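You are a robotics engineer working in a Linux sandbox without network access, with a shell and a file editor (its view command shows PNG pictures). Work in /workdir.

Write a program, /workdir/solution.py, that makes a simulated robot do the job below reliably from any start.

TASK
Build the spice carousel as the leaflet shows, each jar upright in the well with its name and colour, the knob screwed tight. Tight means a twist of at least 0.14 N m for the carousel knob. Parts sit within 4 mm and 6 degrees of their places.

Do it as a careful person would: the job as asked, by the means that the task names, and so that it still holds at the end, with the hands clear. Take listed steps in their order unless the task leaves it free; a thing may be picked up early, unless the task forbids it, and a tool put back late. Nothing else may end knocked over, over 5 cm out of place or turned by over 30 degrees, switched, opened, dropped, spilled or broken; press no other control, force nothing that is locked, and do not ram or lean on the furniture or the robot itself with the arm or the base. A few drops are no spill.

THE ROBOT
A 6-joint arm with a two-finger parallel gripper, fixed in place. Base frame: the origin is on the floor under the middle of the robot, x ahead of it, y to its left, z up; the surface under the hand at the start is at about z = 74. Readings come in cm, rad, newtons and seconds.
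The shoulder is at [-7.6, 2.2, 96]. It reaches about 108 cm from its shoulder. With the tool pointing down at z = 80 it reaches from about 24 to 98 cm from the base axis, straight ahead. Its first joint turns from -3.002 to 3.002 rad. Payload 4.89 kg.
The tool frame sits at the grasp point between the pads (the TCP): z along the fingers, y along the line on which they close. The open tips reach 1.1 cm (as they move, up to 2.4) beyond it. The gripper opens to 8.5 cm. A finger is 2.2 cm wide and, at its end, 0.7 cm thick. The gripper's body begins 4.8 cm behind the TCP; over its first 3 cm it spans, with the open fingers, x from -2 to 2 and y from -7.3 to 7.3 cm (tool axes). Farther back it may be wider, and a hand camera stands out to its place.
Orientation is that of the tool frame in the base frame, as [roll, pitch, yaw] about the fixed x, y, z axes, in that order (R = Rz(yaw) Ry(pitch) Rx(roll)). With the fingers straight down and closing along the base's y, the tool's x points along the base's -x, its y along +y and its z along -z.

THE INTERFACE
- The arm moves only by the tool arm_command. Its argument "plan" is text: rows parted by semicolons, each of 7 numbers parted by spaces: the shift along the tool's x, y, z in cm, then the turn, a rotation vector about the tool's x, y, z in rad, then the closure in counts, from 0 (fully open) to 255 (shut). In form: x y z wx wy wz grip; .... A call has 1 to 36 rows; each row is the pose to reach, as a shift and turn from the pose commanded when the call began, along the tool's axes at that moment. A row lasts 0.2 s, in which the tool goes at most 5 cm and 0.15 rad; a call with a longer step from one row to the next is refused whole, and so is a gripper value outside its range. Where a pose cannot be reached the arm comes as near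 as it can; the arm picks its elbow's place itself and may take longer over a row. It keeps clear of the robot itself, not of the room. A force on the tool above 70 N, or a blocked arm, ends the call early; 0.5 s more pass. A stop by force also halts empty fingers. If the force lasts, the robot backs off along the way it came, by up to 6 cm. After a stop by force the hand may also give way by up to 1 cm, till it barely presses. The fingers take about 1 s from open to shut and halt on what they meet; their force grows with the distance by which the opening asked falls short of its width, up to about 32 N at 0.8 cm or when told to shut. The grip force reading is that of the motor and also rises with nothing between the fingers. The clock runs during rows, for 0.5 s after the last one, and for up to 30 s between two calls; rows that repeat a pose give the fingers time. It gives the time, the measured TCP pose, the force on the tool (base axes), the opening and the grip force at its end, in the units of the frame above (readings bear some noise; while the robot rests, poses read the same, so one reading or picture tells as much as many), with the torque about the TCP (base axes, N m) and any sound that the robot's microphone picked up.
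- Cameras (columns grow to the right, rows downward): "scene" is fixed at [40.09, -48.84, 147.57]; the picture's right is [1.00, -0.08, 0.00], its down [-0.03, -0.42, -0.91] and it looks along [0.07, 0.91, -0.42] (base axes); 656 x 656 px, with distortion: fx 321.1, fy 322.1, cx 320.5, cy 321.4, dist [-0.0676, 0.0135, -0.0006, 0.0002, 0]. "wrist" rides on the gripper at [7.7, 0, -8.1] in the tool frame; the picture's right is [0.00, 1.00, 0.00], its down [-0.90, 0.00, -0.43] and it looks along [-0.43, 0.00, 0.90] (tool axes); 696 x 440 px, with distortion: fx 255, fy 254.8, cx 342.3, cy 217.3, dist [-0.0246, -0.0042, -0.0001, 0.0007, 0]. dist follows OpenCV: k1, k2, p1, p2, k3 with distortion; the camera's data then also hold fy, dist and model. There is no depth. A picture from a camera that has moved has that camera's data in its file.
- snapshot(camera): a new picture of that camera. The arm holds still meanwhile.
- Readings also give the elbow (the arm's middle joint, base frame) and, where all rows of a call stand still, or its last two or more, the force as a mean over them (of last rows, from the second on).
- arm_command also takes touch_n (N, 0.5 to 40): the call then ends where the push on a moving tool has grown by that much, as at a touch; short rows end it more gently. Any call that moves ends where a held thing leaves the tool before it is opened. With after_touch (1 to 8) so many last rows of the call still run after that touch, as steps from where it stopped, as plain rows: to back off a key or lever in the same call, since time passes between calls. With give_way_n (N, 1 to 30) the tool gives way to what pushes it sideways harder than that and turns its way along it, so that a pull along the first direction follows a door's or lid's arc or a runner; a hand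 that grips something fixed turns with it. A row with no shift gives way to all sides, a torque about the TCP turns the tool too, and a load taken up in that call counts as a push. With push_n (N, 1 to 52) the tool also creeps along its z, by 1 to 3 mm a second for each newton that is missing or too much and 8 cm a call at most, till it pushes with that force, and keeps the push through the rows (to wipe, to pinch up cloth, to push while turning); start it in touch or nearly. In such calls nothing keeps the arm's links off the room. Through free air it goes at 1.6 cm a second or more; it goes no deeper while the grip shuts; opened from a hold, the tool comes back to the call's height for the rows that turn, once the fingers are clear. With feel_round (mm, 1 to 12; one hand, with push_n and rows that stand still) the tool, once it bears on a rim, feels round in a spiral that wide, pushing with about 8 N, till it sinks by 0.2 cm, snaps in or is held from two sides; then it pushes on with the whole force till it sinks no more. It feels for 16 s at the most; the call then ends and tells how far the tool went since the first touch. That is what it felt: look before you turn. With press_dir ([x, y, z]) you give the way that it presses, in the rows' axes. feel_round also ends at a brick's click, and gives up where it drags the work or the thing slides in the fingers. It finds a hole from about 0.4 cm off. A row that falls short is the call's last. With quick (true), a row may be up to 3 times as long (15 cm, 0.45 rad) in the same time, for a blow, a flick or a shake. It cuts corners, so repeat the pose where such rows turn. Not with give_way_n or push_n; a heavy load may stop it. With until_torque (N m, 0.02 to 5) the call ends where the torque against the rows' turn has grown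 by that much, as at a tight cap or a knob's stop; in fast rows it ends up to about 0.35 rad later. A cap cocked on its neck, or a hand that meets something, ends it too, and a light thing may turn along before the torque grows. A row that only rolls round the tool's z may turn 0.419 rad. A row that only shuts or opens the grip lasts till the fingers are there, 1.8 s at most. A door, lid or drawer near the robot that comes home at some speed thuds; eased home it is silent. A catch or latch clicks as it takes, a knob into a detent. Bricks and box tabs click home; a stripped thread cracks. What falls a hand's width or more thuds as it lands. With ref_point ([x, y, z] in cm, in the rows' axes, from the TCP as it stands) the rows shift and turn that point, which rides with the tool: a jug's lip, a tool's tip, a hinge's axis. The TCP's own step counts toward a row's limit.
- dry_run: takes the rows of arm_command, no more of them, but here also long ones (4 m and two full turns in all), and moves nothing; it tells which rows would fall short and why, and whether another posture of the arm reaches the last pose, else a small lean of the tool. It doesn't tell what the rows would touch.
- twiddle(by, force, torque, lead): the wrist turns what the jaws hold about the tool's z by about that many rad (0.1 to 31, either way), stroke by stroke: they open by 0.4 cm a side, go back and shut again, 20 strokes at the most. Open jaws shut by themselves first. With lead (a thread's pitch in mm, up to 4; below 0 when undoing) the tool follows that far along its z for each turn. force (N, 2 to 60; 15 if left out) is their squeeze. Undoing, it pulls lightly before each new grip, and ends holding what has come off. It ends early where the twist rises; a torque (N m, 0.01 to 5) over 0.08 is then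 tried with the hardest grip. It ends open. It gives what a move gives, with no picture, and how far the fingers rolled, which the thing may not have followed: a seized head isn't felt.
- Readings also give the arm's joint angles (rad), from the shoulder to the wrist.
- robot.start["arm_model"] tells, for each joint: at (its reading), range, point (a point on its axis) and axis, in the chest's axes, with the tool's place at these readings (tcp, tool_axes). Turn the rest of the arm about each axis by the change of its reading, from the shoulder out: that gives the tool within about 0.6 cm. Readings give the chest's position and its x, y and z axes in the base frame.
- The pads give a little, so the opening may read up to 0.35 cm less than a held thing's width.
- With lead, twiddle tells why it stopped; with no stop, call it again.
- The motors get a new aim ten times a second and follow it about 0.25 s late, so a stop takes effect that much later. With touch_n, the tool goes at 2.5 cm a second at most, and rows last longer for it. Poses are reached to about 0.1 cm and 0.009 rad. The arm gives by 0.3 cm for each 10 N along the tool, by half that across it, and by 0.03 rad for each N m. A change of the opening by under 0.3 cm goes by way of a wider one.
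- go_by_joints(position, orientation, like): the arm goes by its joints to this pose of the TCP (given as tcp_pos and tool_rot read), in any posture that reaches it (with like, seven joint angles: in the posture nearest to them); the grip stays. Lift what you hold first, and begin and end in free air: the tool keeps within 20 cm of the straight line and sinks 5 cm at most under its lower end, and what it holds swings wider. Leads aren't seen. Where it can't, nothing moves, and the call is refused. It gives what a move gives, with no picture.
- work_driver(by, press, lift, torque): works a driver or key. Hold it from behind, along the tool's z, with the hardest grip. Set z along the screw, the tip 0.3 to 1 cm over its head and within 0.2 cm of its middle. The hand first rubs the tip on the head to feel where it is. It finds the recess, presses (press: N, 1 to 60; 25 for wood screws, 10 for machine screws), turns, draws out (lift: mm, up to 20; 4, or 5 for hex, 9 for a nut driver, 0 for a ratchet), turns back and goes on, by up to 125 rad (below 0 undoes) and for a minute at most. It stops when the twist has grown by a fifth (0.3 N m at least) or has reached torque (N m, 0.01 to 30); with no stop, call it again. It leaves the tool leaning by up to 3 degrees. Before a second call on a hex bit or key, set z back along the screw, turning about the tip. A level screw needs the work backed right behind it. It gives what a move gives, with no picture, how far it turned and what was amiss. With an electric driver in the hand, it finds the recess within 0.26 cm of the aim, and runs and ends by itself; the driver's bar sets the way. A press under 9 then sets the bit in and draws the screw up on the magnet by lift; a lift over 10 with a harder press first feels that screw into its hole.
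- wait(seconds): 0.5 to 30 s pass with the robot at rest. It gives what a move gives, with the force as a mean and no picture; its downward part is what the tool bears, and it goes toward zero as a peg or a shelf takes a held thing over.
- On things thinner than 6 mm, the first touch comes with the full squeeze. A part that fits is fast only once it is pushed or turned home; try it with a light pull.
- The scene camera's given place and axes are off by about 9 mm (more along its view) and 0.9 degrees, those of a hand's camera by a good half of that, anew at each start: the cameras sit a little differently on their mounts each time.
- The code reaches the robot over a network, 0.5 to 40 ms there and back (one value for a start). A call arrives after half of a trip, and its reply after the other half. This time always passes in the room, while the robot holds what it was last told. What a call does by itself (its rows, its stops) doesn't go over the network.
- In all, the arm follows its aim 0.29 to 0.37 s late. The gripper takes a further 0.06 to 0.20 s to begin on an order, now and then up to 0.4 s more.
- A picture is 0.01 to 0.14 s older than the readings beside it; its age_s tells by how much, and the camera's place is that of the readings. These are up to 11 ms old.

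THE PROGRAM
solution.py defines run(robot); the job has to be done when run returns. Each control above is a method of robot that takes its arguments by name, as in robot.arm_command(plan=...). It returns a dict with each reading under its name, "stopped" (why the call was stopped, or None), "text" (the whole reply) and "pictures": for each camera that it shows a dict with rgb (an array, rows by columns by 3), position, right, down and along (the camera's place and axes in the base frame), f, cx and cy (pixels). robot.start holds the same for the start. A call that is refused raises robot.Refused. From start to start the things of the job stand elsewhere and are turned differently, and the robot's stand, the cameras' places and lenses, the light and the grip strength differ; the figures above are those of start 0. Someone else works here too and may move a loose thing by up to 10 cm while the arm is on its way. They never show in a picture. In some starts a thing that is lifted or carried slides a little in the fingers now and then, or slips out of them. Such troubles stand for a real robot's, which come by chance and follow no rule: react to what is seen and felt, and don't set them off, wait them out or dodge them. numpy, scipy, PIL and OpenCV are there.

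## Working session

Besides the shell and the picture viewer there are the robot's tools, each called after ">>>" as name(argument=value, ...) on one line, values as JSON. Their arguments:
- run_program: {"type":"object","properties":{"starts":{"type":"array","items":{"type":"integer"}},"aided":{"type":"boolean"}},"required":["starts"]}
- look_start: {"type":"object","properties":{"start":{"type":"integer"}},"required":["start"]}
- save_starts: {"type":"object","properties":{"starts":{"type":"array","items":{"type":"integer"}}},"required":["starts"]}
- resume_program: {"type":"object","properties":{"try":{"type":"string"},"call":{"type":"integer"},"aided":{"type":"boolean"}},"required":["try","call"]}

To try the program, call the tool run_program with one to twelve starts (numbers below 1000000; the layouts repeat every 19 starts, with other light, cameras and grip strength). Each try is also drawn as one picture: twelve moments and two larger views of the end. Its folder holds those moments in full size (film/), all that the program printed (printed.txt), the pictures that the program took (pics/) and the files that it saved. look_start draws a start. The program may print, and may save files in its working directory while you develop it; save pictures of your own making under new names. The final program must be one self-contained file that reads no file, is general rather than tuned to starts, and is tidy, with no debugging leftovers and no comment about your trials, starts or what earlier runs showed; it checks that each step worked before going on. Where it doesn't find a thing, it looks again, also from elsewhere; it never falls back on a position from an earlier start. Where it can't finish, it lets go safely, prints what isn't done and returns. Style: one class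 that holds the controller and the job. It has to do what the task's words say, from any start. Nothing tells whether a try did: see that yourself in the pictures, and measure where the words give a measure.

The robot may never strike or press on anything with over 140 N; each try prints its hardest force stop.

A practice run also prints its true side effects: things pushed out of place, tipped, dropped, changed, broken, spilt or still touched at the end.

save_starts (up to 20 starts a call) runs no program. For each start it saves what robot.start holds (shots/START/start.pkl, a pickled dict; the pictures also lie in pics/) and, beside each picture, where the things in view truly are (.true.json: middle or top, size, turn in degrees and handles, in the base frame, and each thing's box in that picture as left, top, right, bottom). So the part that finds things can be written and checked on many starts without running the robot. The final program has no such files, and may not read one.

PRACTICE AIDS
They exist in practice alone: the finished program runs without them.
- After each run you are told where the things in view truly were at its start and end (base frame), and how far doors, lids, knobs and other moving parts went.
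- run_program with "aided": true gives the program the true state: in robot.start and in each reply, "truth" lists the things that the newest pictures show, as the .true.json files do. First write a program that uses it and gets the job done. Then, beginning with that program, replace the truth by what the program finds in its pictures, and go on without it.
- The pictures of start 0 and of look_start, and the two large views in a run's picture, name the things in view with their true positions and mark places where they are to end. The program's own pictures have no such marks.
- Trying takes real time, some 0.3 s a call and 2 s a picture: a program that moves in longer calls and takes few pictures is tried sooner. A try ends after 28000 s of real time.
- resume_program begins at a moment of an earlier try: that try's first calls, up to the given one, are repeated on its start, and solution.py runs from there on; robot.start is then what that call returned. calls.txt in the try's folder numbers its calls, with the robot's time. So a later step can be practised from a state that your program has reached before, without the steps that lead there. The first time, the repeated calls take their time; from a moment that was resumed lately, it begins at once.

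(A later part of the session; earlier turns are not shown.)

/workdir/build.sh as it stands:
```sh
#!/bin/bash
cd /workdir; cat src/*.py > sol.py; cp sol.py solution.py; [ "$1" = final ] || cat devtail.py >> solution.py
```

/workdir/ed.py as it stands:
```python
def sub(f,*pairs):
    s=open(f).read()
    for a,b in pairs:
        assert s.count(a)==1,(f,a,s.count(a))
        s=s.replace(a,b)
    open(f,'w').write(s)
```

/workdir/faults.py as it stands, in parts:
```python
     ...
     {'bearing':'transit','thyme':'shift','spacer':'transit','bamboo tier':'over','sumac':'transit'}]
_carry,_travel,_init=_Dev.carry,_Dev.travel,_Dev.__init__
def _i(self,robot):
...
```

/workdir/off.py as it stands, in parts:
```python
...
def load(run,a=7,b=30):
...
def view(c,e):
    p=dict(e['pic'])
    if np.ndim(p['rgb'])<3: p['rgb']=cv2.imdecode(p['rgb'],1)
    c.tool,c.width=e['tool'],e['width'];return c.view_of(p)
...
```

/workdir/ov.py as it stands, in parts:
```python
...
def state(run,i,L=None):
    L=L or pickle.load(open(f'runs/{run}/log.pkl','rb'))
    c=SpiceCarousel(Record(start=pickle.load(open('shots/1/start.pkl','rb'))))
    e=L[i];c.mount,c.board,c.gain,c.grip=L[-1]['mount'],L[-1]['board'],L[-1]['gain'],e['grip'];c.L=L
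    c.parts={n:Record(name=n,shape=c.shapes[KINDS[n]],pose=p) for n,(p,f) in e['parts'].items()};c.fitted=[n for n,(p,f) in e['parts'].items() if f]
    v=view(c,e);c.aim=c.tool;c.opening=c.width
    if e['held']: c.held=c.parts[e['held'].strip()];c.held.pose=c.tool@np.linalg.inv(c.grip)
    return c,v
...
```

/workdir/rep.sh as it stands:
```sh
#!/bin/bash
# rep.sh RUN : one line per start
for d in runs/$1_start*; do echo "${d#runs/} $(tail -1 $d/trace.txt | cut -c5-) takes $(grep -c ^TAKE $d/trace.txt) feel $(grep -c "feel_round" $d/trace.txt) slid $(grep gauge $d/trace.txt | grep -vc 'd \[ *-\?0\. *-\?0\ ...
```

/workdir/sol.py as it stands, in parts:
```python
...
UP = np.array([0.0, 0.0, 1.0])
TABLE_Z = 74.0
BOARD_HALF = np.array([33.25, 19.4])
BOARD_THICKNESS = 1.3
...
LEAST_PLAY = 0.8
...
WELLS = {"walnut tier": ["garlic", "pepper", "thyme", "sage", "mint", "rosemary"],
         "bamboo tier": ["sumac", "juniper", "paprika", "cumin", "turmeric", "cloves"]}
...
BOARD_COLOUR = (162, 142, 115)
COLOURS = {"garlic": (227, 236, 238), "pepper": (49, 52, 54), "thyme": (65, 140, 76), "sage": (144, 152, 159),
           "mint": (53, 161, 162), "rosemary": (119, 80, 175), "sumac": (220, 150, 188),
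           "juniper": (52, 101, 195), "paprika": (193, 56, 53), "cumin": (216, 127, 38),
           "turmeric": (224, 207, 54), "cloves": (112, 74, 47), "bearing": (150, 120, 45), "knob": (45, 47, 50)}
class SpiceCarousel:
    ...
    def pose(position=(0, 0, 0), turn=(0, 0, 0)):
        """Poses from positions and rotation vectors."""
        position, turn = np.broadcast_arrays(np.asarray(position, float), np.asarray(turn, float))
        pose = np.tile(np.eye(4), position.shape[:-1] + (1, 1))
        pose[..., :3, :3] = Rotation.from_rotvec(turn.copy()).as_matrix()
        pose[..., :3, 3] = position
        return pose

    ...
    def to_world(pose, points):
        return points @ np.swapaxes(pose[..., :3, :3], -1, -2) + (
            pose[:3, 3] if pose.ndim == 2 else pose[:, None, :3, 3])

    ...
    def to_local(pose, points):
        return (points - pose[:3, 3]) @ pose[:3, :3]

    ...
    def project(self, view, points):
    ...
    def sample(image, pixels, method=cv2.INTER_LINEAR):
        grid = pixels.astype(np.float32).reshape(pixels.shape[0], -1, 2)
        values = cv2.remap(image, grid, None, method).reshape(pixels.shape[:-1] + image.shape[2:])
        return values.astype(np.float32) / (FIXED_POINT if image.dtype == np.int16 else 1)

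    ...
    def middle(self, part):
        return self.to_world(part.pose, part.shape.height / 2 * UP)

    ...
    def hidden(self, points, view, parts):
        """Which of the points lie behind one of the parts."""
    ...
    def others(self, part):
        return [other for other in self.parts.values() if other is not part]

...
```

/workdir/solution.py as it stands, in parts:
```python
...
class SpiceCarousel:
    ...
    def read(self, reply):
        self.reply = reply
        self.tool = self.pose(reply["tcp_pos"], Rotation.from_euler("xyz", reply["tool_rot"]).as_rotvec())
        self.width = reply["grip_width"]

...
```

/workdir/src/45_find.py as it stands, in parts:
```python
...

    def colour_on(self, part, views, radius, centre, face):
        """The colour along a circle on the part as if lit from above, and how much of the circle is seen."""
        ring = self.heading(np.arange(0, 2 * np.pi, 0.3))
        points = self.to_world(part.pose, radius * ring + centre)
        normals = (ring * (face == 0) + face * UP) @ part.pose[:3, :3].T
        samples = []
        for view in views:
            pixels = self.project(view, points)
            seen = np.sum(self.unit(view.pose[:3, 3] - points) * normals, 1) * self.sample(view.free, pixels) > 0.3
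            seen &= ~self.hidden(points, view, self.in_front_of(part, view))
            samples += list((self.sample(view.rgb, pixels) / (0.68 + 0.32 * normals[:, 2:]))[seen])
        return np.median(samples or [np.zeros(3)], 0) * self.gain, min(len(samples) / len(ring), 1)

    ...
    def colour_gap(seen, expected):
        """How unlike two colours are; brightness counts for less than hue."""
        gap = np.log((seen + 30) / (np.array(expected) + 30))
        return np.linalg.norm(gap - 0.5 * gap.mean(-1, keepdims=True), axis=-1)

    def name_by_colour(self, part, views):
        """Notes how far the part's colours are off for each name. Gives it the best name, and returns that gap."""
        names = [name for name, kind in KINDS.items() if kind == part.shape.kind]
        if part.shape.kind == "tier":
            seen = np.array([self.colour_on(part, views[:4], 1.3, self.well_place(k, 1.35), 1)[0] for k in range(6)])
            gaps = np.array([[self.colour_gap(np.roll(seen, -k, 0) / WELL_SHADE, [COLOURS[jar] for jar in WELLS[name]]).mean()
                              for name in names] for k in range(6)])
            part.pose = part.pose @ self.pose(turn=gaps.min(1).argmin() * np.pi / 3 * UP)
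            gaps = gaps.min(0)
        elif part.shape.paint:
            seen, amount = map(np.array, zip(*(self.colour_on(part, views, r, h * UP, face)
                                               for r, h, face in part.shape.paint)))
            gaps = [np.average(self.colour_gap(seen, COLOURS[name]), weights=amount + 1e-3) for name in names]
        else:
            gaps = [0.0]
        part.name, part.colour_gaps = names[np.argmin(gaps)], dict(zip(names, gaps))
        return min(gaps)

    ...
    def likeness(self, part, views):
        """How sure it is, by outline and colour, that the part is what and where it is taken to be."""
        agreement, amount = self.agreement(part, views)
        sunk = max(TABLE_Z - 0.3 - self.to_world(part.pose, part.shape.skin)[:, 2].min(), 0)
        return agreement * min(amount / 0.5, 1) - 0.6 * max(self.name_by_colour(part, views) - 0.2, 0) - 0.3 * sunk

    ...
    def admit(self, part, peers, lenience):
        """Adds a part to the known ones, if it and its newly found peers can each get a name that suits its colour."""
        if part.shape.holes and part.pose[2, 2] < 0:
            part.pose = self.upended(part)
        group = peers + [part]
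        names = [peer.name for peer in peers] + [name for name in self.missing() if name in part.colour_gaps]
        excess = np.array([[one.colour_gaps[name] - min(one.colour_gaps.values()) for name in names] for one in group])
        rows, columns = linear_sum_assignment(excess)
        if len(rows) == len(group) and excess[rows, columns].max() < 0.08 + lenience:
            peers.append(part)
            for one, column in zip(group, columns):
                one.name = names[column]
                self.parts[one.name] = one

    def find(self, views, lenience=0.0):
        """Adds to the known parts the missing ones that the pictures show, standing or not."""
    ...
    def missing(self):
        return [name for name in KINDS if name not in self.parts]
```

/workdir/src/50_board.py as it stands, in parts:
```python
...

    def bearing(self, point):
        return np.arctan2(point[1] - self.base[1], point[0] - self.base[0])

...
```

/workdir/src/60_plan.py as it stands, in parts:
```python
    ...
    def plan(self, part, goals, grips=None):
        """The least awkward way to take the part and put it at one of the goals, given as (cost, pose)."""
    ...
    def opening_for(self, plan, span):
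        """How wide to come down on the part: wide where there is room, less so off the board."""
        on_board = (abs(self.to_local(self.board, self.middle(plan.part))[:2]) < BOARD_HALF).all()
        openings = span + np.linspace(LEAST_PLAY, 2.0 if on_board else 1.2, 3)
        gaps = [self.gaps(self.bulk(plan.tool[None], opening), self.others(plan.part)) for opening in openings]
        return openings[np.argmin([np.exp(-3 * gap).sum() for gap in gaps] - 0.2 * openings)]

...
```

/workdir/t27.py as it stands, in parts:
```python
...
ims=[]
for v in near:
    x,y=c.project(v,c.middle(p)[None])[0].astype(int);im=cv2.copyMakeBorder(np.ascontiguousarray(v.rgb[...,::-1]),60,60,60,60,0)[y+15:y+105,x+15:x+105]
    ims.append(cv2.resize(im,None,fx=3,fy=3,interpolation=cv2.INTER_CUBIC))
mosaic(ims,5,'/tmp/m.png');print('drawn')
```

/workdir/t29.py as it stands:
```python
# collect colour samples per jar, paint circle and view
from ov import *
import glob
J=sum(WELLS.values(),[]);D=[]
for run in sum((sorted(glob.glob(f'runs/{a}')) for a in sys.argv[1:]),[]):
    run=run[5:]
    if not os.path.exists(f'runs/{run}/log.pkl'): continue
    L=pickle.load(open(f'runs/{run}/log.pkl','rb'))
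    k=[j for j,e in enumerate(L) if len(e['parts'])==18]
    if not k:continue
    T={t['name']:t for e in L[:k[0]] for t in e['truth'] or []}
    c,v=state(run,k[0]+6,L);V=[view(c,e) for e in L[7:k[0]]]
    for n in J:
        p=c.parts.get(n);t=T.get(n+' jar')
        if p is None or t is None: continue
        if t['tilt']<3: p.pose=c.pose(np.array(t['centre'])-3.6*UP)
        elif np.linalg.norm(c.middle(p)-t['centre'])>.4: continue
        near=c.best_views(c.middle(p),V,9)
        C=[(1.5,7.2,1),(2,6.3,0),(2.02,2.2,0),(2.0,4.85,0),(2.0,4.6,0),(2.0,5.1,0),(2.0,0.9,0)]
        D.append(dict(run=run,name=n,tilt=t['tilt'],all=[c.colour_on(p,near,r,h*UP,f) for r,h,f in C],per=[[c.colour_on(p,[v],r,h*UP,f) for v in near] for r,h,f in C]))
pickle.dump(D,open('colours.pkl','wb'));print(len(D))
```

```bash
cd /workdir && python - <<'E'
from ed import sub
sub('t29.py',("D.append(dict(run=run,","""loc=[]
        for v in near:
            eye=v.pose[:3,3];m=c.middle(p);g=eye+(m-eye)*(eye[2]-75.3)/(eye[2]-m[2]);o=[]
            for half in (8,14,60):
                x,y=np.meshgrid(*[np.linspace(-half,half,40)]*2);P=g+np.c_[x.ravel(),y.ravel(),0*x.ravel()];px=c.project(v,P)
                ok=(abs(c.to_local(c.board,P)[:,:2])<BOARD_HALF-1).all(1)&(c.sample(v.free,px)>.5)&~c.hidden(P,v,c.parts.values())
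                o.append(np.median(c.sample(v.rgb,px)[ok],0)*c.gain if ok.sum()>20 else np.array(BOARD_COLOUR,float))
            loc.append(o)
        D.append(dict(run=run,loc=np.array(loc),"""))
E
python t29.py '019*' '020*' '018*' '017*'; cat > t30.py <<'E'
import pickle,numpy as np,sys,itertools
from sol import COLOURS,BOARD_COLOUR
np.set_printoptions(precision=2,suppress=True,linewidth=200)
D=pickle.load(open('/workdir/colours.pkl','rb'))
N=list(dict.fromkeys(d['name'] for d in D));y=np.array([N.index(d['name']) for d in D]);R=np.array([d['run'] for d in D])
def pct(d,k,q,l):
    per=d['per'][k];A=np.array([a for a,b in per])
    if l>=0:A=A*BOARD_COLOUR/d['loc'][:,l]
    w=np.array([b for a,b in per]);R=np.repeat(A,(w*21).round().astype(int),0)
    return (np.percentile(R,q,axis=0) if len(R) else np.zeros(3)),min(w.sum(),1)
def gap(a,b,k=.5):
    g=np.log((a+30)/(b+30));return np.linalg.norm(g-k*g.mean(-1,keepdims=True),axis=-1)
for q,l in itertools.product((50,35),(-1,0,1,2)):
    Z=[[pct(d,k,q,l) for k in (0,1,2)] for d in D];X=np.array([[a for a,b in z] for z in Z]);W=np.array([[b for a,b in z] for z in Z])
    M=np.array([[np.median(X[(y==i)&(W[:,0]>.5),0],0)]*3 for i in range(12)])
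    for w in ((1,1,1),(1,.2,.2)):
        G=(gap(X[:,None],M[None])*(W*w+1e-3)[:,None]).sum(-1)/(W*w+1e-3).sum(-1)[:,None]
        E=G-G[np.arange(len(y)),y][:,None]
        sw=sorted((E[i,y[j]]+E[j,y[i]],N[y[i]]+'/'+N[y[j]]) for i in range(len(y)) for j in range(i) if R[i]==R[j])
        own=G[np.arange(len(y)),y].copy();E[np.arange(len(y)),y]=9;m=E.min(1);o=np.argsort(m)
        print(q,l,w,'own max %.2f p90 %.2f'%(own.max(),np.percentile(own,90)),m[o[:4]],'swap',np.array([s[0] for s in sw[:4]]),sw[0][1])
E
python t30.py
```

```text
299
50 -1 (1, 1, 1) own max 0.29 p90 0.20 [-0.18 -0.09  0.03  0.07] swap [0.01 0.04 0.23 0.23] sage/garlic
50 -1 (1, 0.2, 0.2) own max 0.35 p90 0.17 [-0.07  0.04  0.06  0.06] swap [0.15 0.19 0.23 0.23] sage/garlic
50 0 (1, 1, 1) own max 0.32 p90 0.20 [0.02 0.02 0.05 0.05] swap [0.18 0.2  0.22 0.23] sage/garlic
50 0 (1, 0.2, 0.2) own max 0.37 p90 0.15 [0.01 0.02 0.05 0.06] swap [0.21 0.24 0.26 0.27] sumac/garlic
50 1 (1, 1, 1) own max 0.29 p90 0.21 [0.01 0.03 0.05 0.05] swap [0.13 0.14 0.24 0.24] sage/garlic
50 1 (1, 0.2, 0.2) own max 0.37 p90 0.15 [0.02 0.02 0.02 0.08] swap [0.2  0.22 0.23 0.29] sumac/garlic
50 2 (1, 1, 1) own max 0.25 p90 0.19 [-0.11  0.    0.06  0.07] swap [0.04 0.07 0.24 0.25] sage/garlic
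50 2 (1, 0.2, 0.2) own max 0.36 p90 0.15 [0.04 0.04 0.04 0.05] swap [0.15 0.2  0.24 0.25] sage/garlic
35 -1 (1, 1, 1) own max 0.29 p90 0.22 [-0.17  0.05  0.05  0.05] swap [0.04 0.13 0.25 0.28] sage/garlic
35 -1 (1, 0.2, 0.2) own max 0.35 p90 0.16 [-0.05  0.06  0.07  0.09] swap [0.21 0.21 0.23 0.26] sage/garlic
35 0 (1, 1, 1) own max 0.33 p90 0.24 [-0.01 -0.01  0.    0.03] swap [0.16 0.16 0.19 0.2 ] turmeric/cumin
35 0 (1, 0.2, 0.2) own max 0.39 p90 0.16 [-0.03 -0.02  0.    0.03] swap [0.15 0.21 0.23 0.25] sumac/garlic
35 1 (1, 1, 1) own max 0.31 p90 0.23 [-0.05 -0.01  0.02  0.02] swap [0.14 0.16 0.18 0.18] sage/garlic
35 1 (1, 0.2, 0.2) own max 0.38 p90 0.15 [-0.06 -0.01  0.03  0.03] swap [0.14 0.19 0.2  0.24] sumac/garlic
35 2 (1, 1, 1) own max 0.29 p90 0.21 [-0.08  0.04  0.04  0.05] swap [0.06 0.11 0.24 0.25] sage/garlic
35 2 (1, 0.2, 0.2) own max 0.38 p90 0.15 [0.01 0.04 0.05 0.05] swap [0.16 0.19 0.25 0.28] sage/garlic
```

```bash
cd /workdir && sed -e 's/if l>=0:A=A\*BOARD_COLOUR\/d\[.loc.\]\[:,l\]/A=A*(BOARD_COLOUR\/d["loc"][:,0])**l/' -e 's/itertools.product((50,35),(-1,0,1,2))/itertools.product((50,40,30),(0,.5,1))/' -e 's/((1,1,1),(1,.2,.2))/((1,.35,.35),(1,.15,.15))/' t30.py > /tmp/t30b.py && PYTHONPATH=. python /tmp/t30b.py
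```

```text
Traceback (most recent call last):
  File "/tmp/t30b.py", line 2, in <module>
    from sol import COLOURS,BOARD_COLOUR
  File "/workdir/sol.py", line 12, in <module>
    import cv2
ModuleNotFoundError: No module named 'cv2'
```

```bash
cd /workdir && cp /tmp/t30b.py t30b.py && python t30b.py
```

```text
50 0 (1, 0.35, 0.35) own max 0.31 p90 0.17 [-0.11  0.01  0.06  0.08] swap [0.1  0.14 0.23 0.25] sage/garlic
50 0 (1, 0.15, 0.15) own max 0.37 p90 0.16 [-0.06  0.02  0.05  0.08] swap [0.17 0.21 0.22 0.23] sage/garlic
50 0.5 (1, 0.35, 0.35) own max 0.32 p90 0.16 [0.02 0.06 0.07 0.07] swap [0.18 0.23 0.25 0.26] sage/garlic
50 0.5 (1, 0.15, 0.15) own max 0.39 p90 0.15 [0.01 0.02 0.06 0.07] swap [0.21 0.24 0.26 0.32] sumac/garlic
50 1 (1, 0.35, 0.35) own max 0.34 p90 0.18 [0.04 0.05 0.05 0.07] swap [0.22 0.24 0.24 0.24] sumac/garlic
50 1 (1, 0.15, 0.15) own max 0.38 p90 0.15 [-0.01  0.01  0.05  0.06] swap [0.2  0.24 0.27 0.28] sumac/garlic
40 0 (1, 0.35, 0.35) own max 0.32 p90 0.18 [-0.1   0.07  0.08  0.09] swap [0.14 0.17 0.23 0.28] sage/garlic
40 0 (1, 0.15, 0.15) own max 0.38 p90 0.15 [-0.05  0.04  0.05  0.09] swap [0.21 0.21 0.22 0.26] sage/garlic
40 0.5 (1, 0.35, 0.35) own max 0.35 p90 0.16 [0.04 0.04 0.04 0.05] swap [0.2  0.23 0.25 0.26] sumac/garlic
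40 0.5 (1, 0.15, 0.15) own max 0.39 p90 0.14 [0.   0.   0.05 0.07] swap [0.19 0.27 0.28 0.29] sumac/garlic
40 1 (1, 0.35, 0.35) own max 0.36 p90 0.18 [0.01 0.02 0.02 0.03] swap [0.17 0.2  0.25 0.25] sumac/garlic
40 1 (1, 0.15, 0.15) own max 0.42 p90 0.15 [-0.03 -0.02  0.04  0.04] swap [0.17 0.22 0.24 0.26] sumac/garlic
30 0 (1, 0.35, 0.35) own max 0.34 p90 0.18 [-0.11  0.07  0.08  0.08] swap [0.13 0.17 0.29 0.29] sage/garlic
30 0 (1, 0.15, 0.15) own max 0.40 p90 0.16 [-0.06  0.02  0.09  0.09] swap [0.21 0.21 0.28 0.28] sage/garlic
30 0.5 (1, 0.35, 0.35) own max 0.37 p90 0.18 [0.02 0.03 0.04 0.04] swap [0.2  0.2  0.25 0.27] sumac/garlic
30 0.5 (1, 0.15, 0.15) own max 0.43 p90 0.15 [0.01 0.01 0.04 0.06] swap [0.18 0.25 0.26 0.29] sumac/garlic
30 1 (1, 0.35, 0.35) own max 0.39 p90 0.19 [-0.02 -0.    0.01  0.04] swap [0.17 0.22 0.22 0.23] sumac/garlic
30 1 (1, 0.15, 0.15) own max 0.46 p90 0.16 [-0.04 -0.02 -0.01  0.03] swap [0.15 0.24 0.24 0.26] sumac/garlic
```

```bash
cd /workdir && python - <<'E'
from ed import sub
sub('src/45_find.py',
('''    def colour_on(self, part, views, radius, centre, face):
''','''    def local_gain(self, part, view):
        """Factors that make up for the light and glare at a small part, judged by the board behind it."""
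        eye, middle = view.pose[:3, 3], self.middle(part)
        behind = eye + (middle - eye) * (eye[2] - self.board[2, 3]) / max(eye[2] - middle[2], 1.0)
        points = behind + np.mgrid[-8:9, -8:9, :1].reshape(3, -1).T
        pixels = self.project(view, points)
        bare = self.on_board(points) & (self.sample(view.free, pixels) > 0.5)
        bare &= ~self.hidden(points, view, [part] + self.others(part))
        if part.shape.kind == "tier" or bare.sum() < 30:
            return self.gain
        return self.gain ** 0.3 * (BOARD_COLOUR / (np.median(self.sample(view.rgb, pixels)[bare], 0) + 1)) ** 0.7

    def colour_on(self, part, views, gains, radius, centre, face):
'''),
("""        for view in views:
            pixels = self.project(view, points)
            seen = np""","""        for view, gain in zip(views, gains):
            pixels = self.project(view, points)
            seen = np"""),
("list((self.sample(view.rgb, pixels) / (0.68","list((gain * self.sample(view.rgb, pixels) / (0.68"),
("0) * self.gain, min(","0), min("),
("""        if part.shape.kind == "tier":
            seen = np.array([self.colour_on(part, views[:4], 1.3,""","""        gains = [self.local_gain(part, view) for view in views]
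        if part.shape.kind == "tier":
            seen = np.array([self.colour_on(part, views[:4], gains, 1.3,"""),
("""            seen, amount = map(np.array, zip(*(self.colour_on(part, views, r, h * UP, face)
                                               for r, h, face in part.shape.paint)))
            gaps = [np.average(self.colour_gap(seen, COLOURS[name]), weights=amount + 1e-3) for name in names]
""","""            seen, amount = map(np.array, zip(*(self.colour_on(part, views, gains, r, h * UP, face)
                                               for r, h, face in part.shape.paint)))
            weights = amount * [1.0 if face else 0.35 for _, _, face in part.shape.paint] + 1e-3
            gaps = [np.average(self.colour_gap(seen, COLOURS[name]), weights=weights) for name in names]
"""),
("""        sunk = max(TABLE_Z - 0.3 - self.to_world(part.pose, part.shape.skin)[:, 2].min(), 0)
""","""        skin = self.to_world(part.pose, part.shape.skin)
        sunk = max(np.max(TABLE_Z + BOARD_THICKNESS * self.on_board(skin) - skin[:, 2]) - 0.3, 0)
"""),
("excess[rows, columns].max() < 0.08 + lenience","excess[rows, columns].max() < 0.12 + lenience"))
sub('src/50_board.py',('''    def bearing(self, point):''','''    def on_board(self, points):
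        return (abs(self.to_local(self.board, points)[..., :2]) < BOARD_HALF - 0.6).all(-1)

    def bearing(self, point):'''))
sub('src/60_plan.py',("""        on_board = (abs(self.to_local(self.board, self.middle(plan.part))[:2]) < BOARD_HALF).all()
        openings = span + np.linspace(LEAST_PLAY, 2.0 if on_board else 1.2, 3)
""","""        openings = span + np.linspace(LEAST_PLAY, 2.0 if self.on_board(self.middle(plan.part)) else 1.2, 3)
"""))
E
./build.sh; cat > t24.py <<'E'
# offline find on the survey views, against the truth; also the colour margins
from ov import *
import glob
J=sum(WELLS.values(),[])
for run in sum((sorted(glob.glob(f'runs/{a}')) for a in sys.argv[1:]),[]):
    run=run[5:]
    if not os.path.exists(f'runs/{run}/log.pkl'): continue
    L=pickle.load(open(f'runs/{run}/log.pkl','rb'))
    k=[j for j,e in enumerate(L) if len(e['parts'])==18]
    if not k:continue
    T={t['name']:t for e in L[:k[0]] for t in e['truth'] or []}
    c,v=state(run,k[0],L);c.mount=L[k[0]]['mount'];V=[view(c,e) for e in L[7:k[0]]];P=c.parts;c.parts={};t0=time.time();c.find(V);o=[]
    for n,p in c.parts.items():
        t=[t for k,t in T.items() if n in k]
        if not t: continue
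        d=np.linalg.norm(c.middle(p)-t[0]['centre']);a=np.degrees(np.arccos(min(1,p.pose[2,2])))-t[0]['tilt']
        if d>.35 or abs(a)>6 or p.pose[:3,2]@P[n].pose[:3,2]<.9 or ('tier' in n and p.pose[:3,0]@P[n].pose[:3,0]<.99):o.append(f'{n} {d:.1f} {a:.0f}')
    G={n:c.parts[n].colour_gaps for n in J if n in c.parts}
    sw=min((G[a][b]-G[a][a]+G[b][a]-G[b][b],a+'/'+b) for a in G for b in G if a<b);ex=max(G[a][a]-min(G[a].values()) for a in G)
    print(run,round(time.time()-t0),c.missing(),o,'swap %.2f %s'%sw,'excess %.2f'%ex,flush=True)
E
(python t24.py '019*' '017*' > /tmp/a.txt 2>&1 &  python t24.py '020*' '018*' > /tmp/b.txt 2>&1; wait); cat /tmp/a.txt /tmp/b.txt
```

```text
019_start38 4 [] [] swap 0.38 garlic/sumac excess 0.00
019_start41 4 [] [] swap 0.42 cumin/turmeric excess 0.00
019_start43 42 [] [] swap 0.44 cumin/turmeric excess 0.00
019_start46 4 [] [] swap 0.35 garlic/sage excess 0.00
019_start47 4 [] [] swap 0.37 cumin/turmeric excess 0.00
019_start50 28 [] [] swap 0.32 garlic/sumac excess 0.00
019_start52 5 [] [] swap 0.38 garlic/sumac excess 0.00
019_start53 4 [] [] swap 0.43 garlic/sage excess 0.00
019_start56 4 [] [] swap 0.43 cumin/turmeric excess 0.00
017_start2 30 [] [] swap 0.37 garlic/sage excess 0.00
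017_start4 29 [] [] swap 0.34 garlic/sumac excess 0.00
017_start6 49 [] [] swap 0.42 cumin/turmeric excess 0.00
020_start39 31 [] [] swap 0.27 garlic/sage excess 0.00
020_start50 26 [] [] swap 0.31 garlic/sumac excess 0.00
020_start57 4 [] [] swap 0.48 cumin/turmeric excess 0.00
020_start60 4 [] [] swap 0.43 cumin/turmeric excess 0.00
020_start65 4 [] [] swap 0.24 garlic/sage excess 0.00
018_start1 36 [] [] swap 0.37 sage/sumac excess 0.00
018_start10 26 [] [] swap 0.49 sage/sumac excess 0.00
018_start11 65 [] ['thyme 0.2 1'] swap 0.29 cumin/turmeric excess 0.00
018_start13 14 [] [] swap 0.41 cumin/turmeric excess 0.00
018_start16 14 [] [] swap 0.51 cumin/turmeric excess 0.00
018_start17 15 [] [] swap 0.47 cumin/turmeric excess 0.00
018_start5 30 [] [] swap 0.33 garlic/sumac excess 0.00
018_start7 62 [] [] swap 0.32 garlic/sumac excess 0.00
```

```bash
cd /workdir && python - <<'E'
s=open('faults.py').read()
i=s.index('_SC=[');j=s.index('_carry,_travel')
s=s[:i]+"""_SC=[{'walnut tier':'shift','mint':'transit','spacer':'tilt','cumin':'over'},{},
     {'sage':'over','bamboo tier':'transit','knob':'over'},{},
     {'bearing':'shift','pepper':'shift','spacer':'shift','bamboo tier':'over','turmeric':'shift'},{},{},{}]
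"""+s[j:]
open('faults.py','w').write(s)
E
./build.sh; cat faults.py >> solution.py; rm -rf /tmp/fault[0-9]*; cp -r src src_b021; python t25.py 020_start39
```

```text
020_start39 ['garlic [ 0.08 -0.08 -0.03] 90/90']
end 392 MB 64 s
```

>>> run_program(starts=[76,61,84,68,71,63,64,70], aided=true)

```text
start 76: the program ran to its end; ended at 2111 s after 1425 calls; force stops 0; side effects: none; picture: runs/021_start76/film.png
truly, at the start (base frame, cm): carousel foot middle [41.0, 57.0, 85.3], turned 0.0 degrees; brass bearing middle [29.4, 38.1, 76.0], turned 119.0 degrees; spacer tube middle [68.6, 52.4, 78.8], turned 137.0 degrees; thyme jar middle [51.2, 72.1, 78.9], turned -23.0 degrees; sage jar middle [72.6, 36.7, 78.9], turned -86.0 degrees; mint jar middle [73.9, 51.8, 78.9], turned -173.0 degrees; rosemary jar middle [29.6, 49.9, 78.9], turned -93.0 degrees; garlic jar middle [64.1, 62.3, 78.9], turned 29.0 degrees; pepper jar middle [63.2, 36.6, 78.9], turned 5.0 degrees; walnut tier middle [17.5, 44.8, 77.4], turned 0.0 degrees; paprika jar middle [30.5, 68.2, 78.9], turned 16.0 degrees; cumin jar middle [72.3, 70.9, 78.9], turned -70.0 degrees; turmeric jar middle [47.7, 44.1, 78.9], turned -60.0 degrees; cloves jar middle [56.1, 37.9, 78.9], turned -143.0 degrees; sumac jar middle [71.2, 62.3, 78.9], turned -165.0 degrees; juniper jar middle [65.6, 72.5, 78.9], turned 158.0 degrees
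truly, at the end (base frame, cm): carousel foot middle [41.0, 57.0, 85.3], turned 0.0 degrees; spacer tube middle [40.9, 57.0, 86.2], turned 148.0 degrees; thyme jar middle [45.8, 59.7, 82.5], turned -32.0 degrees; sage jar middle [41.0, 62.6, 82.5], turned -102.0 degrees; mint jar middle [36.2, 59.8, 82.5], turned 25.0 degrees; rosemary jar middle [36.0, 54.2, 82.5], turned -175.0 degrees; garlic jar middle [40.8, 51.3, 82.5], turned 88.0 degrees; pepper jar middle [45.8, 54.1, 82.5], turned -36.0 degrees; walnut tier middle [40.9, 57.0, 80.6], turned -1.0 degrees; paprika jar middle [30.5, 68.2, 78.9], turned 16.0 degrees; cumin jar middle [72.3, 70.9, 78.9], turned -70.0 degrees; turmeric jar middle [47.7, 44.1, 78.9], turned -60.0 degrees; cloves jar middle [56.1, 37.9, 78.9], turned -143.0 degrees; sumac jar middle [71.2, 62.3, 78.9], turned -165.0 degrees; juniper jar middle [65.6, 72.5, 78.9], turned 158.0 degrees; bamboo tier middle [21.8, 63.1, 80.8], turned -7.0 degrees
Stopped: cannot find bamboo tier. Not fitted: bamboo tier, sumac, juniper, paprika, cumin, turmeric, cloves, knob.

start 61: the program ran to its end; ended at 1178 s after 540 calls; force stops 0; side effects: none; picture: runs/021_start61/film.png
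truly, at the start (base frame, cm): carousel foot middle [80.9, 37.2, 85.3], turned 141.0 degrees; brass bearing middle [77.3, 15.6, 76.0], turned -109.0 degrees; spacer tube middle [63.4, 11.2, 78.8], turned 156.0 degrees; thyme jar middle [101.0, 14.4, 78.9], turned 98.0 degrees; sage jar middle [70.1, 21.1, 78.9], turned -60.0 degrees; mint jar middle [97.8, 26.9, 78.9], turned -151.0 degrees; rosemary jar middle [83.5, 22.4, 78.9], turned 112.0 degrees; garlic jar middle [73.8, 2.7, 78.9], turned -53.0 degrees; pepper jar middle [56.5, 17.5, 78.9], turned -111.0 degrees; walnut tier middle [51.1, 33.4, 77.4], turned -45.0 degrees; paprika jar middle [92.7, 21.6, 78.9], turned 60.0 degrees; cumin jar middle [93.8, 4.3, 78.9], turned 129.0 degrees; turmeric jar middle [86.3, -9.5, 78.9], turned -67.0 degrees; cloves jar middle [109.2, 13.2, 77.3], turned -152.0 degrees; sumac jar middle [105.4, 19.7, 78.9], turned 125.0 degrees; juniper jar middle [89.4, 27.2, 78.9], turned -57.0 degrees
truly, at the end (base frame, cm): carousel foot middle [80.9, 37.2, 85.3], turned 141.0 degrees; spacer tube middle [81.0, 37.2, 86.2], turned 165.0 degrees; thyme jar middle [86.4, 35.7, 82.5], turned 169.0 degrees; mint jar middle [79.2, 42.7, 82.5], turned 150.0 degrees; rosemary jar middle [75.3, 38.5, 82.5], turned 89.0 degrees; garlic jar middle [77.0, 33.1, 82.5], turned -61.0 degrees; pepper jar middle [82.5, 31.8, 82.5], turned 10.0 degrees; walnut tier middle [80.8, 37.2, 80.6], turned -44.0 degrees; paprika jar middle [86.2, 35.6, 93.7], turned 59.0 degrees; cumin jar middle [84.9, 41.0, 93.7], turned -164.0 degrees; turmeric jar middle [79.5, 42.7, 93.7], turned 18.0 degrees; cloves jar middle [75.5, 38.7, 93.7], turned 140.0 degrees; sumac jar middle [76.8, 33.2, 93.7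], turned 44.0 degrees; juniper jar middle [82.2, 31.5, 93.7], turned -108.0 degrees; bamboo tier middle [80.8, 37.2, 91.8], turned -47.0 degrees; carousel knob middle [80.9, 37.2, 97.3], turned 104.0 degrees
The carousel is built and its knob is tight.

start 84: the program ran to its end; ended at 869 s after 406 calls; force stops 0; side effects: none; picture: runs/021_start84/film.png
truly, at the start (base frame, cm): carousel foot middle [46.0, 57.0, 85.3], turned 0.0 degrees; brass bearing middle [65.2, 37.1, 76.0], turned -62.0 degrees; spacer tube middle [54.5, 69.2, 78.8], turned 2.0 degrees; thyme jar middle [73.1, 50.0, 78.9], turned 2.0 degrees; sage jar middle [44.5, 43.9, 78.9], turned 180.0 degrees; mint jar middle [75.8, 36.6, 78.9], turned 53.0 degrees; rosemary jar middle [55.6, 46.0, 78.9], turned 111.0 degrees; garlic jar middle [34.3, 62.7, 78.9], turned 93.0 degrees; pepper jar middle [44.1, 70.9, 78.9], turned 40.0 degrees; walnut tier middle [22.5, 44.8, 77.4], turned 0.0 degrees; paprika jar middle [57.5, 55.6, 78.9], turned -110.0 degrees; cumin jar middle [68.1, 56.7, 78.9], turned -32.0 degrees; turmeric jar middle [68.3, 70.9, 78.9], turned -44.0 degrees; cloves jar middle [75.5, 62.7, 78.9], turned 168.0 degrees; sumac jar middle [59.6, 37.4, 78.9], turned -178.0 degrees; juniper jar middle [36.0, 70.2, 78.9], turned -132.0 degrees
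truly, at the end (base frame, cm): carousel foot middle [46.0, 57.0, 85.3], turned 0.0 degrees; spacer tube middle [45.9, 57.0, 86.2], turned 2.0 degrees; thyme jar middle [50.9, 59.9, 82.5], turned 101.0 degrees; sage jar middle [46.1, 62.8, 82.5], turned -152.0 degrees; mint jar middle [41.0, 60.0, 82.5], turned -77.0 degrees; rosemary jar middle [41.0, 54.3, 82.5], turned 1.0 degrees; garlic jar middle [45.9, 51.5, 82.5], turned 152.0 degrees; pepper jar middle [50.8, 54.3, 82.5], turned 19.0 degrees; walnut tier middle [46.0, 57.1, 80.6], turned 0.0 degrees; paprika jar middle [51.0, 59.8, 93.7], turned -100.0 degrees; cumin jar middle [46.1, 62.7, 93.7], turned -74.0 degrees; turmeric jar middle [41.0, 60.0, 93.7], turned -135.0 degrees; cloves jar middle [41.0, 54.2, 93.7], turned -110.0 degrees; sumac jar middle [45.8, 51.4, 93.7], turned -114.0 degrees; juniper jar middle [50.8, 54.0, 93.7], turned 146.0 degrees; bamboo tier middle [45.9, 57.0, 91.8], turned -1.0 degrees
The carousel is built and its knob is tight.

start 68: the program ran to its end; ended at 425 s after 221 calls; force stops 0; side effects: none; picture: runs/021_start68/film.png
truly, at the start (base frame, cm): carousel foot middle [69.5, -35.1, 85.3], turned 180.0 degrees; brass bearing middle [42.6, -25.2, 76.0], turned 114.0 degrees; spacer tube middle [64.3, -48.5, 78.8], turned -44.0 degrees; thyme jar middle [41.0, -74.9, 76.0], turned -10.0 degrees; sage jar middle [55.5, -28.9, 78.9], turned -25.0 degrees; mint jar middle [55.7, -64.7, 78.9], turned -97.0 degrees; rosemary jar middle [67.2, -56.9, 78.9], turned 172.0 degrees; garlic jar middle [78.2, -56.3, 78.9], turned 78.0 degrees; pepper jar middle [55.7, -50.5, 78.9], turned -97.0 degrees; walnut tier middle [49.8, -12.5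, 77.4], turned -90.0 degrees; paprika jar middle [52.7, -57.1, 78.9], turned 51.0 degrees; cumin jar middle [80.8, -68.6, 76.0], turned -179.0 degrees; turmeric jar middle [48.9, -48.2, 78.9], turned 121.0 degrees; cloves jar middle [72.4, -46.7, 78.9], turned -30.0 degrees; sumac jar middle [51.0, -40.0, 78.9], turned 69.0 degrees; juniper jar middle [72.0, -68.0, 77.3], turned 0.0 degrees
truly, at the end (base frame, cm): carousel foot middle [69.6, -35.0, 85.3], turned 180.0 degrees; brass bearing middle [69.6, -35.1, 77.8], turned 103.0 degrees; spacer tube middle [64.3, -48.5, 78.8], turned -44.0 degrees; thyme jar middle [41.0, -74.9, 76.0], turned -10.0 degrees; sage jar middle [53.0, -27.6, 78.9], turned -7.0 degrees; mint jar middle [55.7, -64.7, 78.9], turned -97.0 degrees; rosemary jar middle [67.2, -56.9, 78.9], turned 172.0 degrees; garlic jar middle [78.3, -56.3, 78.9], turned 78.0 degrees; pepper jar middle [55.7, -50.5, 78.9], turned -97.0 degrees; walnut tier middle [63.3, -28.4, 79.1], turned -62.0 degrees; paprika jar middle [52.7, -57.1, 78.9], turned 51.0 degrees; cumin jar middle [80.8, -68.6, 76.0], turned -179.0 degrees; turmeric jar middle [48.9, -48.2, 78.9], turned 121.0 degrees; cloves jar middle [75.8, -51.2, 77.3], turned 37.0 degrees; sumac jar middle [51.0, -40.0, 78.9], turned 69.0 degrees; juniper jar middle [72.0, -68.0, 77.3], turned 0.0 degrees
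Stopped: the walnut tier cannot be put down as it sits in the hand. Not fitted: walnut tier, garlic, pepper, thyme, sage, mint, rosemary, spacer, bamboo tier, sumac, juniper, paprika, cumin, turmeric, cloves, knob.

start 71: the program ran to its end; ended at 884 s after 424 calls; force stops 0; side effects: none; picture: runs/021_start71/film.png
truly, at the start (base frame, cm): carousel foot middle [51.0, 47.0, 85.3], turned 0.0 degrees; brass bearing middle [43.1, 59.8, 76.0], turned -36.0 degrees; spacer tube middle [56.9, 35.8, 78.8], turned 164.0 degrees; thyme jar middle [57.5, 26.3, 78.9], turned 176.0 degrees; sage jar middle [62.9, 39.3, 78.9], turned -157.0 degrees; mint jar middle [83.8, 39.8, 78.9], turned 138.0 degrees; rosemary jar middle [80.1, 26.2, 78.9], turned -167.0 degrees; garlic jar middle [49.9, 58.3, 78.9], turned -95.0 degrees; pepper jar middle [64.2, 25.9, 78.9], turned 22.0 degrees; walnut tier middle [27.5, 34.8, 77.4], turned 0.0 degrees; paprika jar middle [74.8, 46.0, 78.9], turned 179.0 degrees; cumin jar middle [83.4, 54.7, 78.9], turned -123.0 degrees; turmeric jar middle [79.7, 33.0, 78.9], turned -7.0 degrees; cloves jar middle [59.2, 57.7, 78.9], turned 76.0 degrees; sumac jar middle [71.4, 38.9, 78.9], turned 90.0 degrees; juniper jar middle [76.1, 59.3, 78.9], turned 19.0 degrees
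truly, at the end (base frame, cm): sage jar middle [51.0, 52.6, 82.5], turned -67.0 degrees; mint jar middle [46.2, 49.7, 82.5], turned 68.0 degrees; rosemary jar middle [46.1, 44.2, 82.5], turned -148.0 degrees; garlic jar middle [51.0, 41.2, 82.5], turned 36.0 degrees; walnut tier middle [51.0, 47.0, 80.6], turned 0.0 degrees; paprika jar middle [56.0, 50.0, 93.7], turned 148.0 degrees; cumin jar middle [50.9, 52.7, 93.7], turned 179.0 degrees; turmeric jar middle [46.0, 49.8, 93.7], turned 92.0 degrees; cloves jar middle [46.2, 44.1, 93.7], turned 148.0 degrees; sumac jar middle [51.1, 41.3, 93.7], turned 132.0 degrees; juniper jar middle [56.0, 44.3, 93.7], turned 50.0 degrees; bamboo tier middle [51.0, 47.0, 91.8], turned 1.0 degrees; carousel knob middle [51.0, 47.0, 97.3], turned -81.0 degrees; large beech board middle [51.0, 44.5, 74.7], turned 0.0 degrees
The carousel is built and its knob is tight.

start 63: the program ran to its end; ended at 1266 s after 576 calls; force stops 0; side effects: none; picture: runs/021_start63/film.png
truly, at the start (base frame, cm): carousel foot middle [70.4, 18.3, 85.3], turned -98.0 degrees; brass bearing middle [84.8, 16.2, 75.5], turned 3.0 degrees; spacer tube middle [45.4, 4.5, 78.8], turned 91.0 degrees; thyme jar middle [57.4, -1.5, 78.9], turned 72.0 degrees; sage jar middle [82.6, 25.3, 78.9], turned -49.0 degrees; mint jar middle [60.1, -13.2, 78.9], turned 122.0 degrees; rosemary jar middle [48.0, 20.1, 78.9], turned 64.0 degrees; garlic jar middle [76.9, -3.3, 78.9], turned -5.0 degrees; pepper jar middle [71.6, -17.6, 77.2], turned -172.0 degrees; walnut tier middle [54.8, 42.5, 77.4], turned -90.0 degrees; paprika jar middle [49.2, -5.6, 78.9], turned -55.0 degrees; cumin jar middle [59.0, 4.3, 78.9],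 turned 178.0 degrees; turmeric jar middle [88.2, -16.1, 76.0], turned 128.0 degrees; cloves jar middle [83.2, -4.0, 78.9], turned 42.0 degrees; sumac jar middle [56.5, 11.9, 78.9], turned -87.0 degrees; juniper jar middle [83.1, 8.0, 78.9], turned -108.0 degrees
truly, at the end (base frame, cm): carousel foot middle [70.4, 18.3, 85.3], turned -98.0 degrees; thyme jar middle [73.4, 13.4, 82.5], turned -94.0 degrees; garlic jar middle [64.7, 18.3, 82.5], turned -65.0 degrees; pepper jar middle [67.6, 13.3, 82.5], turned -107.0 degrees; walnut tier middle [70.4, 18.3, 80.6], turned -89.0 degrees; paprika jar middle [73.1, 13.3, 93.7], turned -65.0 degrees; cumin jar middle [76.1, 18.1, 93.7], turned -143.0 degrees; turmeric jar middle [73.3, 23.2, 93.7], turned -97.0 degrees; cloves jar middle [67.7, 23.1, 93.7], turned -27.0 degrees; sumac jar middle [64.7, 18.4, 93.7], turned -168.0 degrees; juniper jar middle [67.5, 13.3, 93.7], turned 36.0 degrees; bamboo tier middle [70.4, 18.2, 91.8], turned -91.0 degrees; carousel knob middle [70.4, 18.3, 97.3], turned -51.0 degrees; large beech board middle [64.5, 19.0, 74.7], turned -90.0 degrees; spice carousel leaflet middle [101.1, 7.8, 87.3], turned -81.0 degrees
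The carousel is built and its knob is tight.

start 64: the program ran to its end; ended at 1057 s after 464 calls; force stops 0; side effects: none; picture: runs/021_start64/film.png
truly, at the start (base frame, cm): carousel foot middle [42.0, 59.3, 85.3], turned -85.0 degrees; brass bearing middle [35.3, 29.1, 75.4], turned 148.0 degrees; spacer tube middle [55.1, 31.4, 78.8], turned -149.0 degrees; thyme jar middle [74.1, 67.3, 78.9], turned -33.0 degrees; sage jar middle [81.4, 39.2, 78.1], turned 93.0 degrees; mint jar middle [54.2, 60.2, 78.9], turned 166.0 degrees; rosemary jar middle [50.2, 44.6, 78.9], turned -18.0 degrees; garlic jar middle [60.5, 61.1, 78.9], turned 0.0 degrees; pepper jar middle [66.7, 52.3, 78.9], turned 0.0 degrees; walnut tier middle [22.5, 39.8, 77.4], turned 0.0 degrees; paprika jar middle [36.6, 37.0, 78.9], turned 83.0 degrees; cumin jar middle [53.5, 66.6, 78.9], turned -178.0 degrees; turmeric jar middle [73.0, 34.3, 78.9], turned -17.0 degrees; cloves jar middle [57.3, 45.0, 78.9], turned -47.0 degrees; sumac jar middle [73.7, 42.3, 78.9], turned 82.0 degrees; juniper jar middle [66.9, 35.8, 78.9], turned -168.0 degrees
truly, at the end (base frame, cm): carousel foot middle [42.0, 59.3, 85.3], turned -85.0 degrees; rosemary jar middle [37.1, 56.5, 82.5], turned -88.0 degrees; garlic jar middle [42.0, 53.7, 82.5], turned 91.0 degrees; pepper jar middle [46.9, 56.6, 82.5], turned -9.0 degrees; walnut tier middle [42.0, 59.3, 80.6], turned 0.0 degrees; paprika jar middle [46.9, 62.1, 93.7], turned 92.0 degrees; cumin jar middle [42.0, 65.0, 93.7], turned 112.0 degrees; turmeric jar middle [37.2, 62.2, 93.7], turned -66.0 degrees; cloves jar middle [36.9, 56.4, 93.7], turned -130.0 degrees; sumac jar middle [41.9, 53.6, 93.7],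 turned 131.0 degrees; juniper jar middle [46.8, 56.3, 93.7], turned 111.0 degrees; bamboo tier middle [42.0, 59.3, 91.8], turned -1.0 degrees; carousel knob middle [42.0, 59.3, 97.3], turned 10.0 degrees; large beech board middle [46.0, 49.5, 74.7], turned 0.0 degrees; short oak bar middle [23.0, 72.0, 75.1], turned 0.0 degrees; spice carousel leaflet middle [59.5, 88.0, 87.3], turned 9.0 degrees
The carousel is built and its knob is tight.

start 70: the program ran to its end; ended at 1243 s after 611 calls; force stops 0; side effects: none; picture: runs/021_start70/film.png
truly, at the start (base frame, cm): carousel foot middle [51.0, 47.0, 85.3], turned 0.0 degrees; brass bearing middle [39.3, 31.9, 76.0], turned -3.0 degrees; spacer tube middle [50.6, 35.1, 78.8], turned 85.0 degrees; thyme jar middle [71.8, 47.8, 78.9], turned 129.0 degrees; sage jar middle [81.0, 26.4, 78.9], turned 136.0 degrees; mint jar middle [75.2, 40.6, 78.9], turned 23.0 degrees; rosemary jar middle [65.5, 33.0, 78.9], turned 7.0 degrees; garlic jar middle [59.7, 25.5, 78.9], turned 169.0 degrees; pepper jar middle [58.1, 58.8, 78.9], turned 28.0 degrees; walnut tier middle [27.5, 34.8, 77.4], turned 0.0 degrees; paprika jar middle [63.3, 51.8, 78.9], turned 107.0 degrees; cumin jar middle [87.1, 55.2, 77.3], turned -22.0 degrees; turmeric jar middle [66.7, 26.0, 78.9], turned 7.0 degrees; cloves jar middle [83.1, 44.2, 78.9], turned -155.0 degrees; sumac jar middle [75.6, 58.1, 78.9], turned -59.0 degrees; juniper jar middle [45.2, 60.6, 78.9], turned 81.0 degrees
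truly, at the end (base frame, cm): carousel foot middle [51.0, 47.0, 85.3], turned 0.0 degrees; spacer tube middle [51.0, 46.9, 86.2], turned 41.0 degrees; thyme jar middle [55.7, 49.9, 82.5], turned 50.0 degrees; sage jar middle [50.8, 52.5, 82.5], turned -122.0 degrees; mint jar middle [45.9, 49.6, 82.5], turned 153.0 degrees; rosemary jar middle [46.1, 43.9, 82.5], turned 11.0 degrees; garlic jar middle [51.1, 41.2, 82.5], turned -139.0 degrees; pepper jar middle [55.9, 44.2, 82.5], turned 33.0 degrees; walnut tier middle [50.9, 46.9, 80.6], turned 2.0 degrees; paprika jar middle [55.8, 49.8, 93.7], turned 109.0 degrees; cumin jar middle [50.9, 52.7, 93.7], turned -54.0 degrees; turmeric jar middle [46.0, 49.7, 93.7], turned -61.0 degrees; cloves jar middle [46.1, 43.9, 93.7], turned -73.0 degrees; sumac jar middle [51.1, 41.3, 93.7], turned -99.0 degrees; juniper jar middle [55.9, 44.2, 93.7], turned 32.0 degrees; bamboo tier middle [50.9, 46.9, 91.8], turned 1.0 degrees
The carousel is built and its knob is tight.
```

```bash
cd /workdir; grep -H '^FAULTS' runs/021_*/trace.txt | cut -c6-150; ./rep.sh 021 | uniq -f2 | cut -c1-90
```

```text
021_start61/trace.txt:FAULTS 6 {}
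021_start63/trace.txt:FAULTS 3 {}
021_start64/trace.txt:FAULTS 1 {}
021_start68/trace.txt:FAULTS 0 {'walnut tier': 'shift', 'mint': 'transit', 'spacer': 'tilt', 'cumin': 'over'}
021_start70/trace.txt:FAULTS 4 {'bearing': 'shift', 'pepper': 'shift', 'spacer': 'shift', 'bamboo tier': 'over', 'turmeric': 'shift'}
021_start71/trace.txt:FAULTS 7 {}
021_start76/trace.txt:FAULTS 2 {'sage': 'over', 'bamboo tier': 'transit', 'knob': 'over'}
021_start84/trace.txt:FAULTS 5 {}
021_start61 real 1720 cpu 127 MB 386 takes 22 feel 2 slid 8
     bearing #87  the held thing left the tool; the commanded 
     walnut #142  the walnut tier does not sit at its place
     sage #191  the arm fell short
021_start63 real 1867 cpu 222 MB 393 takes 24 feel 0 slid 7
     juniper #457  the juniper is not in the hand
021_start64 real 1663 cpu 217 MB 415 takes 19 feel 0 slid 4
021_start68 real 763 cpu 129 MB 387 takes 3 feel 2 slid 5
     walnut #140  the walnut tier does not go down
     walnut #144  the force on the tool changed by as much as 
     walnut #195  the walnut tier does not go down
     walnut #197  the walnut tier cannot be put down as it sit
021_start70 real 1706 cpu 137 MB 370 takes 24 feel 0 slid 8
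     bearing #90  the carousel is not where it was
     walnut #136  the parts are not where they were
     pepper #218  the force on the tool changed by as much as 
     spacer #330  the carousel is not where it was
     bamboo #383  INJECTED drop
     turmeric #502  the carousel is not where it was
021_start71 real 1281 cpu 55 MB 356 takes 18 feel 0 slid 3
     bearing #74  the parts are not where they were
021_start76 real 2542 cpu 416 MB 469 takes 10 feel 0 slid 0
     sage #140  INJECTED drop
     bamboo #343  cannot find bamboo tier
021_start84 real 1240 cpu 54 MB 358 takes 17 feel 0 slid 2
```

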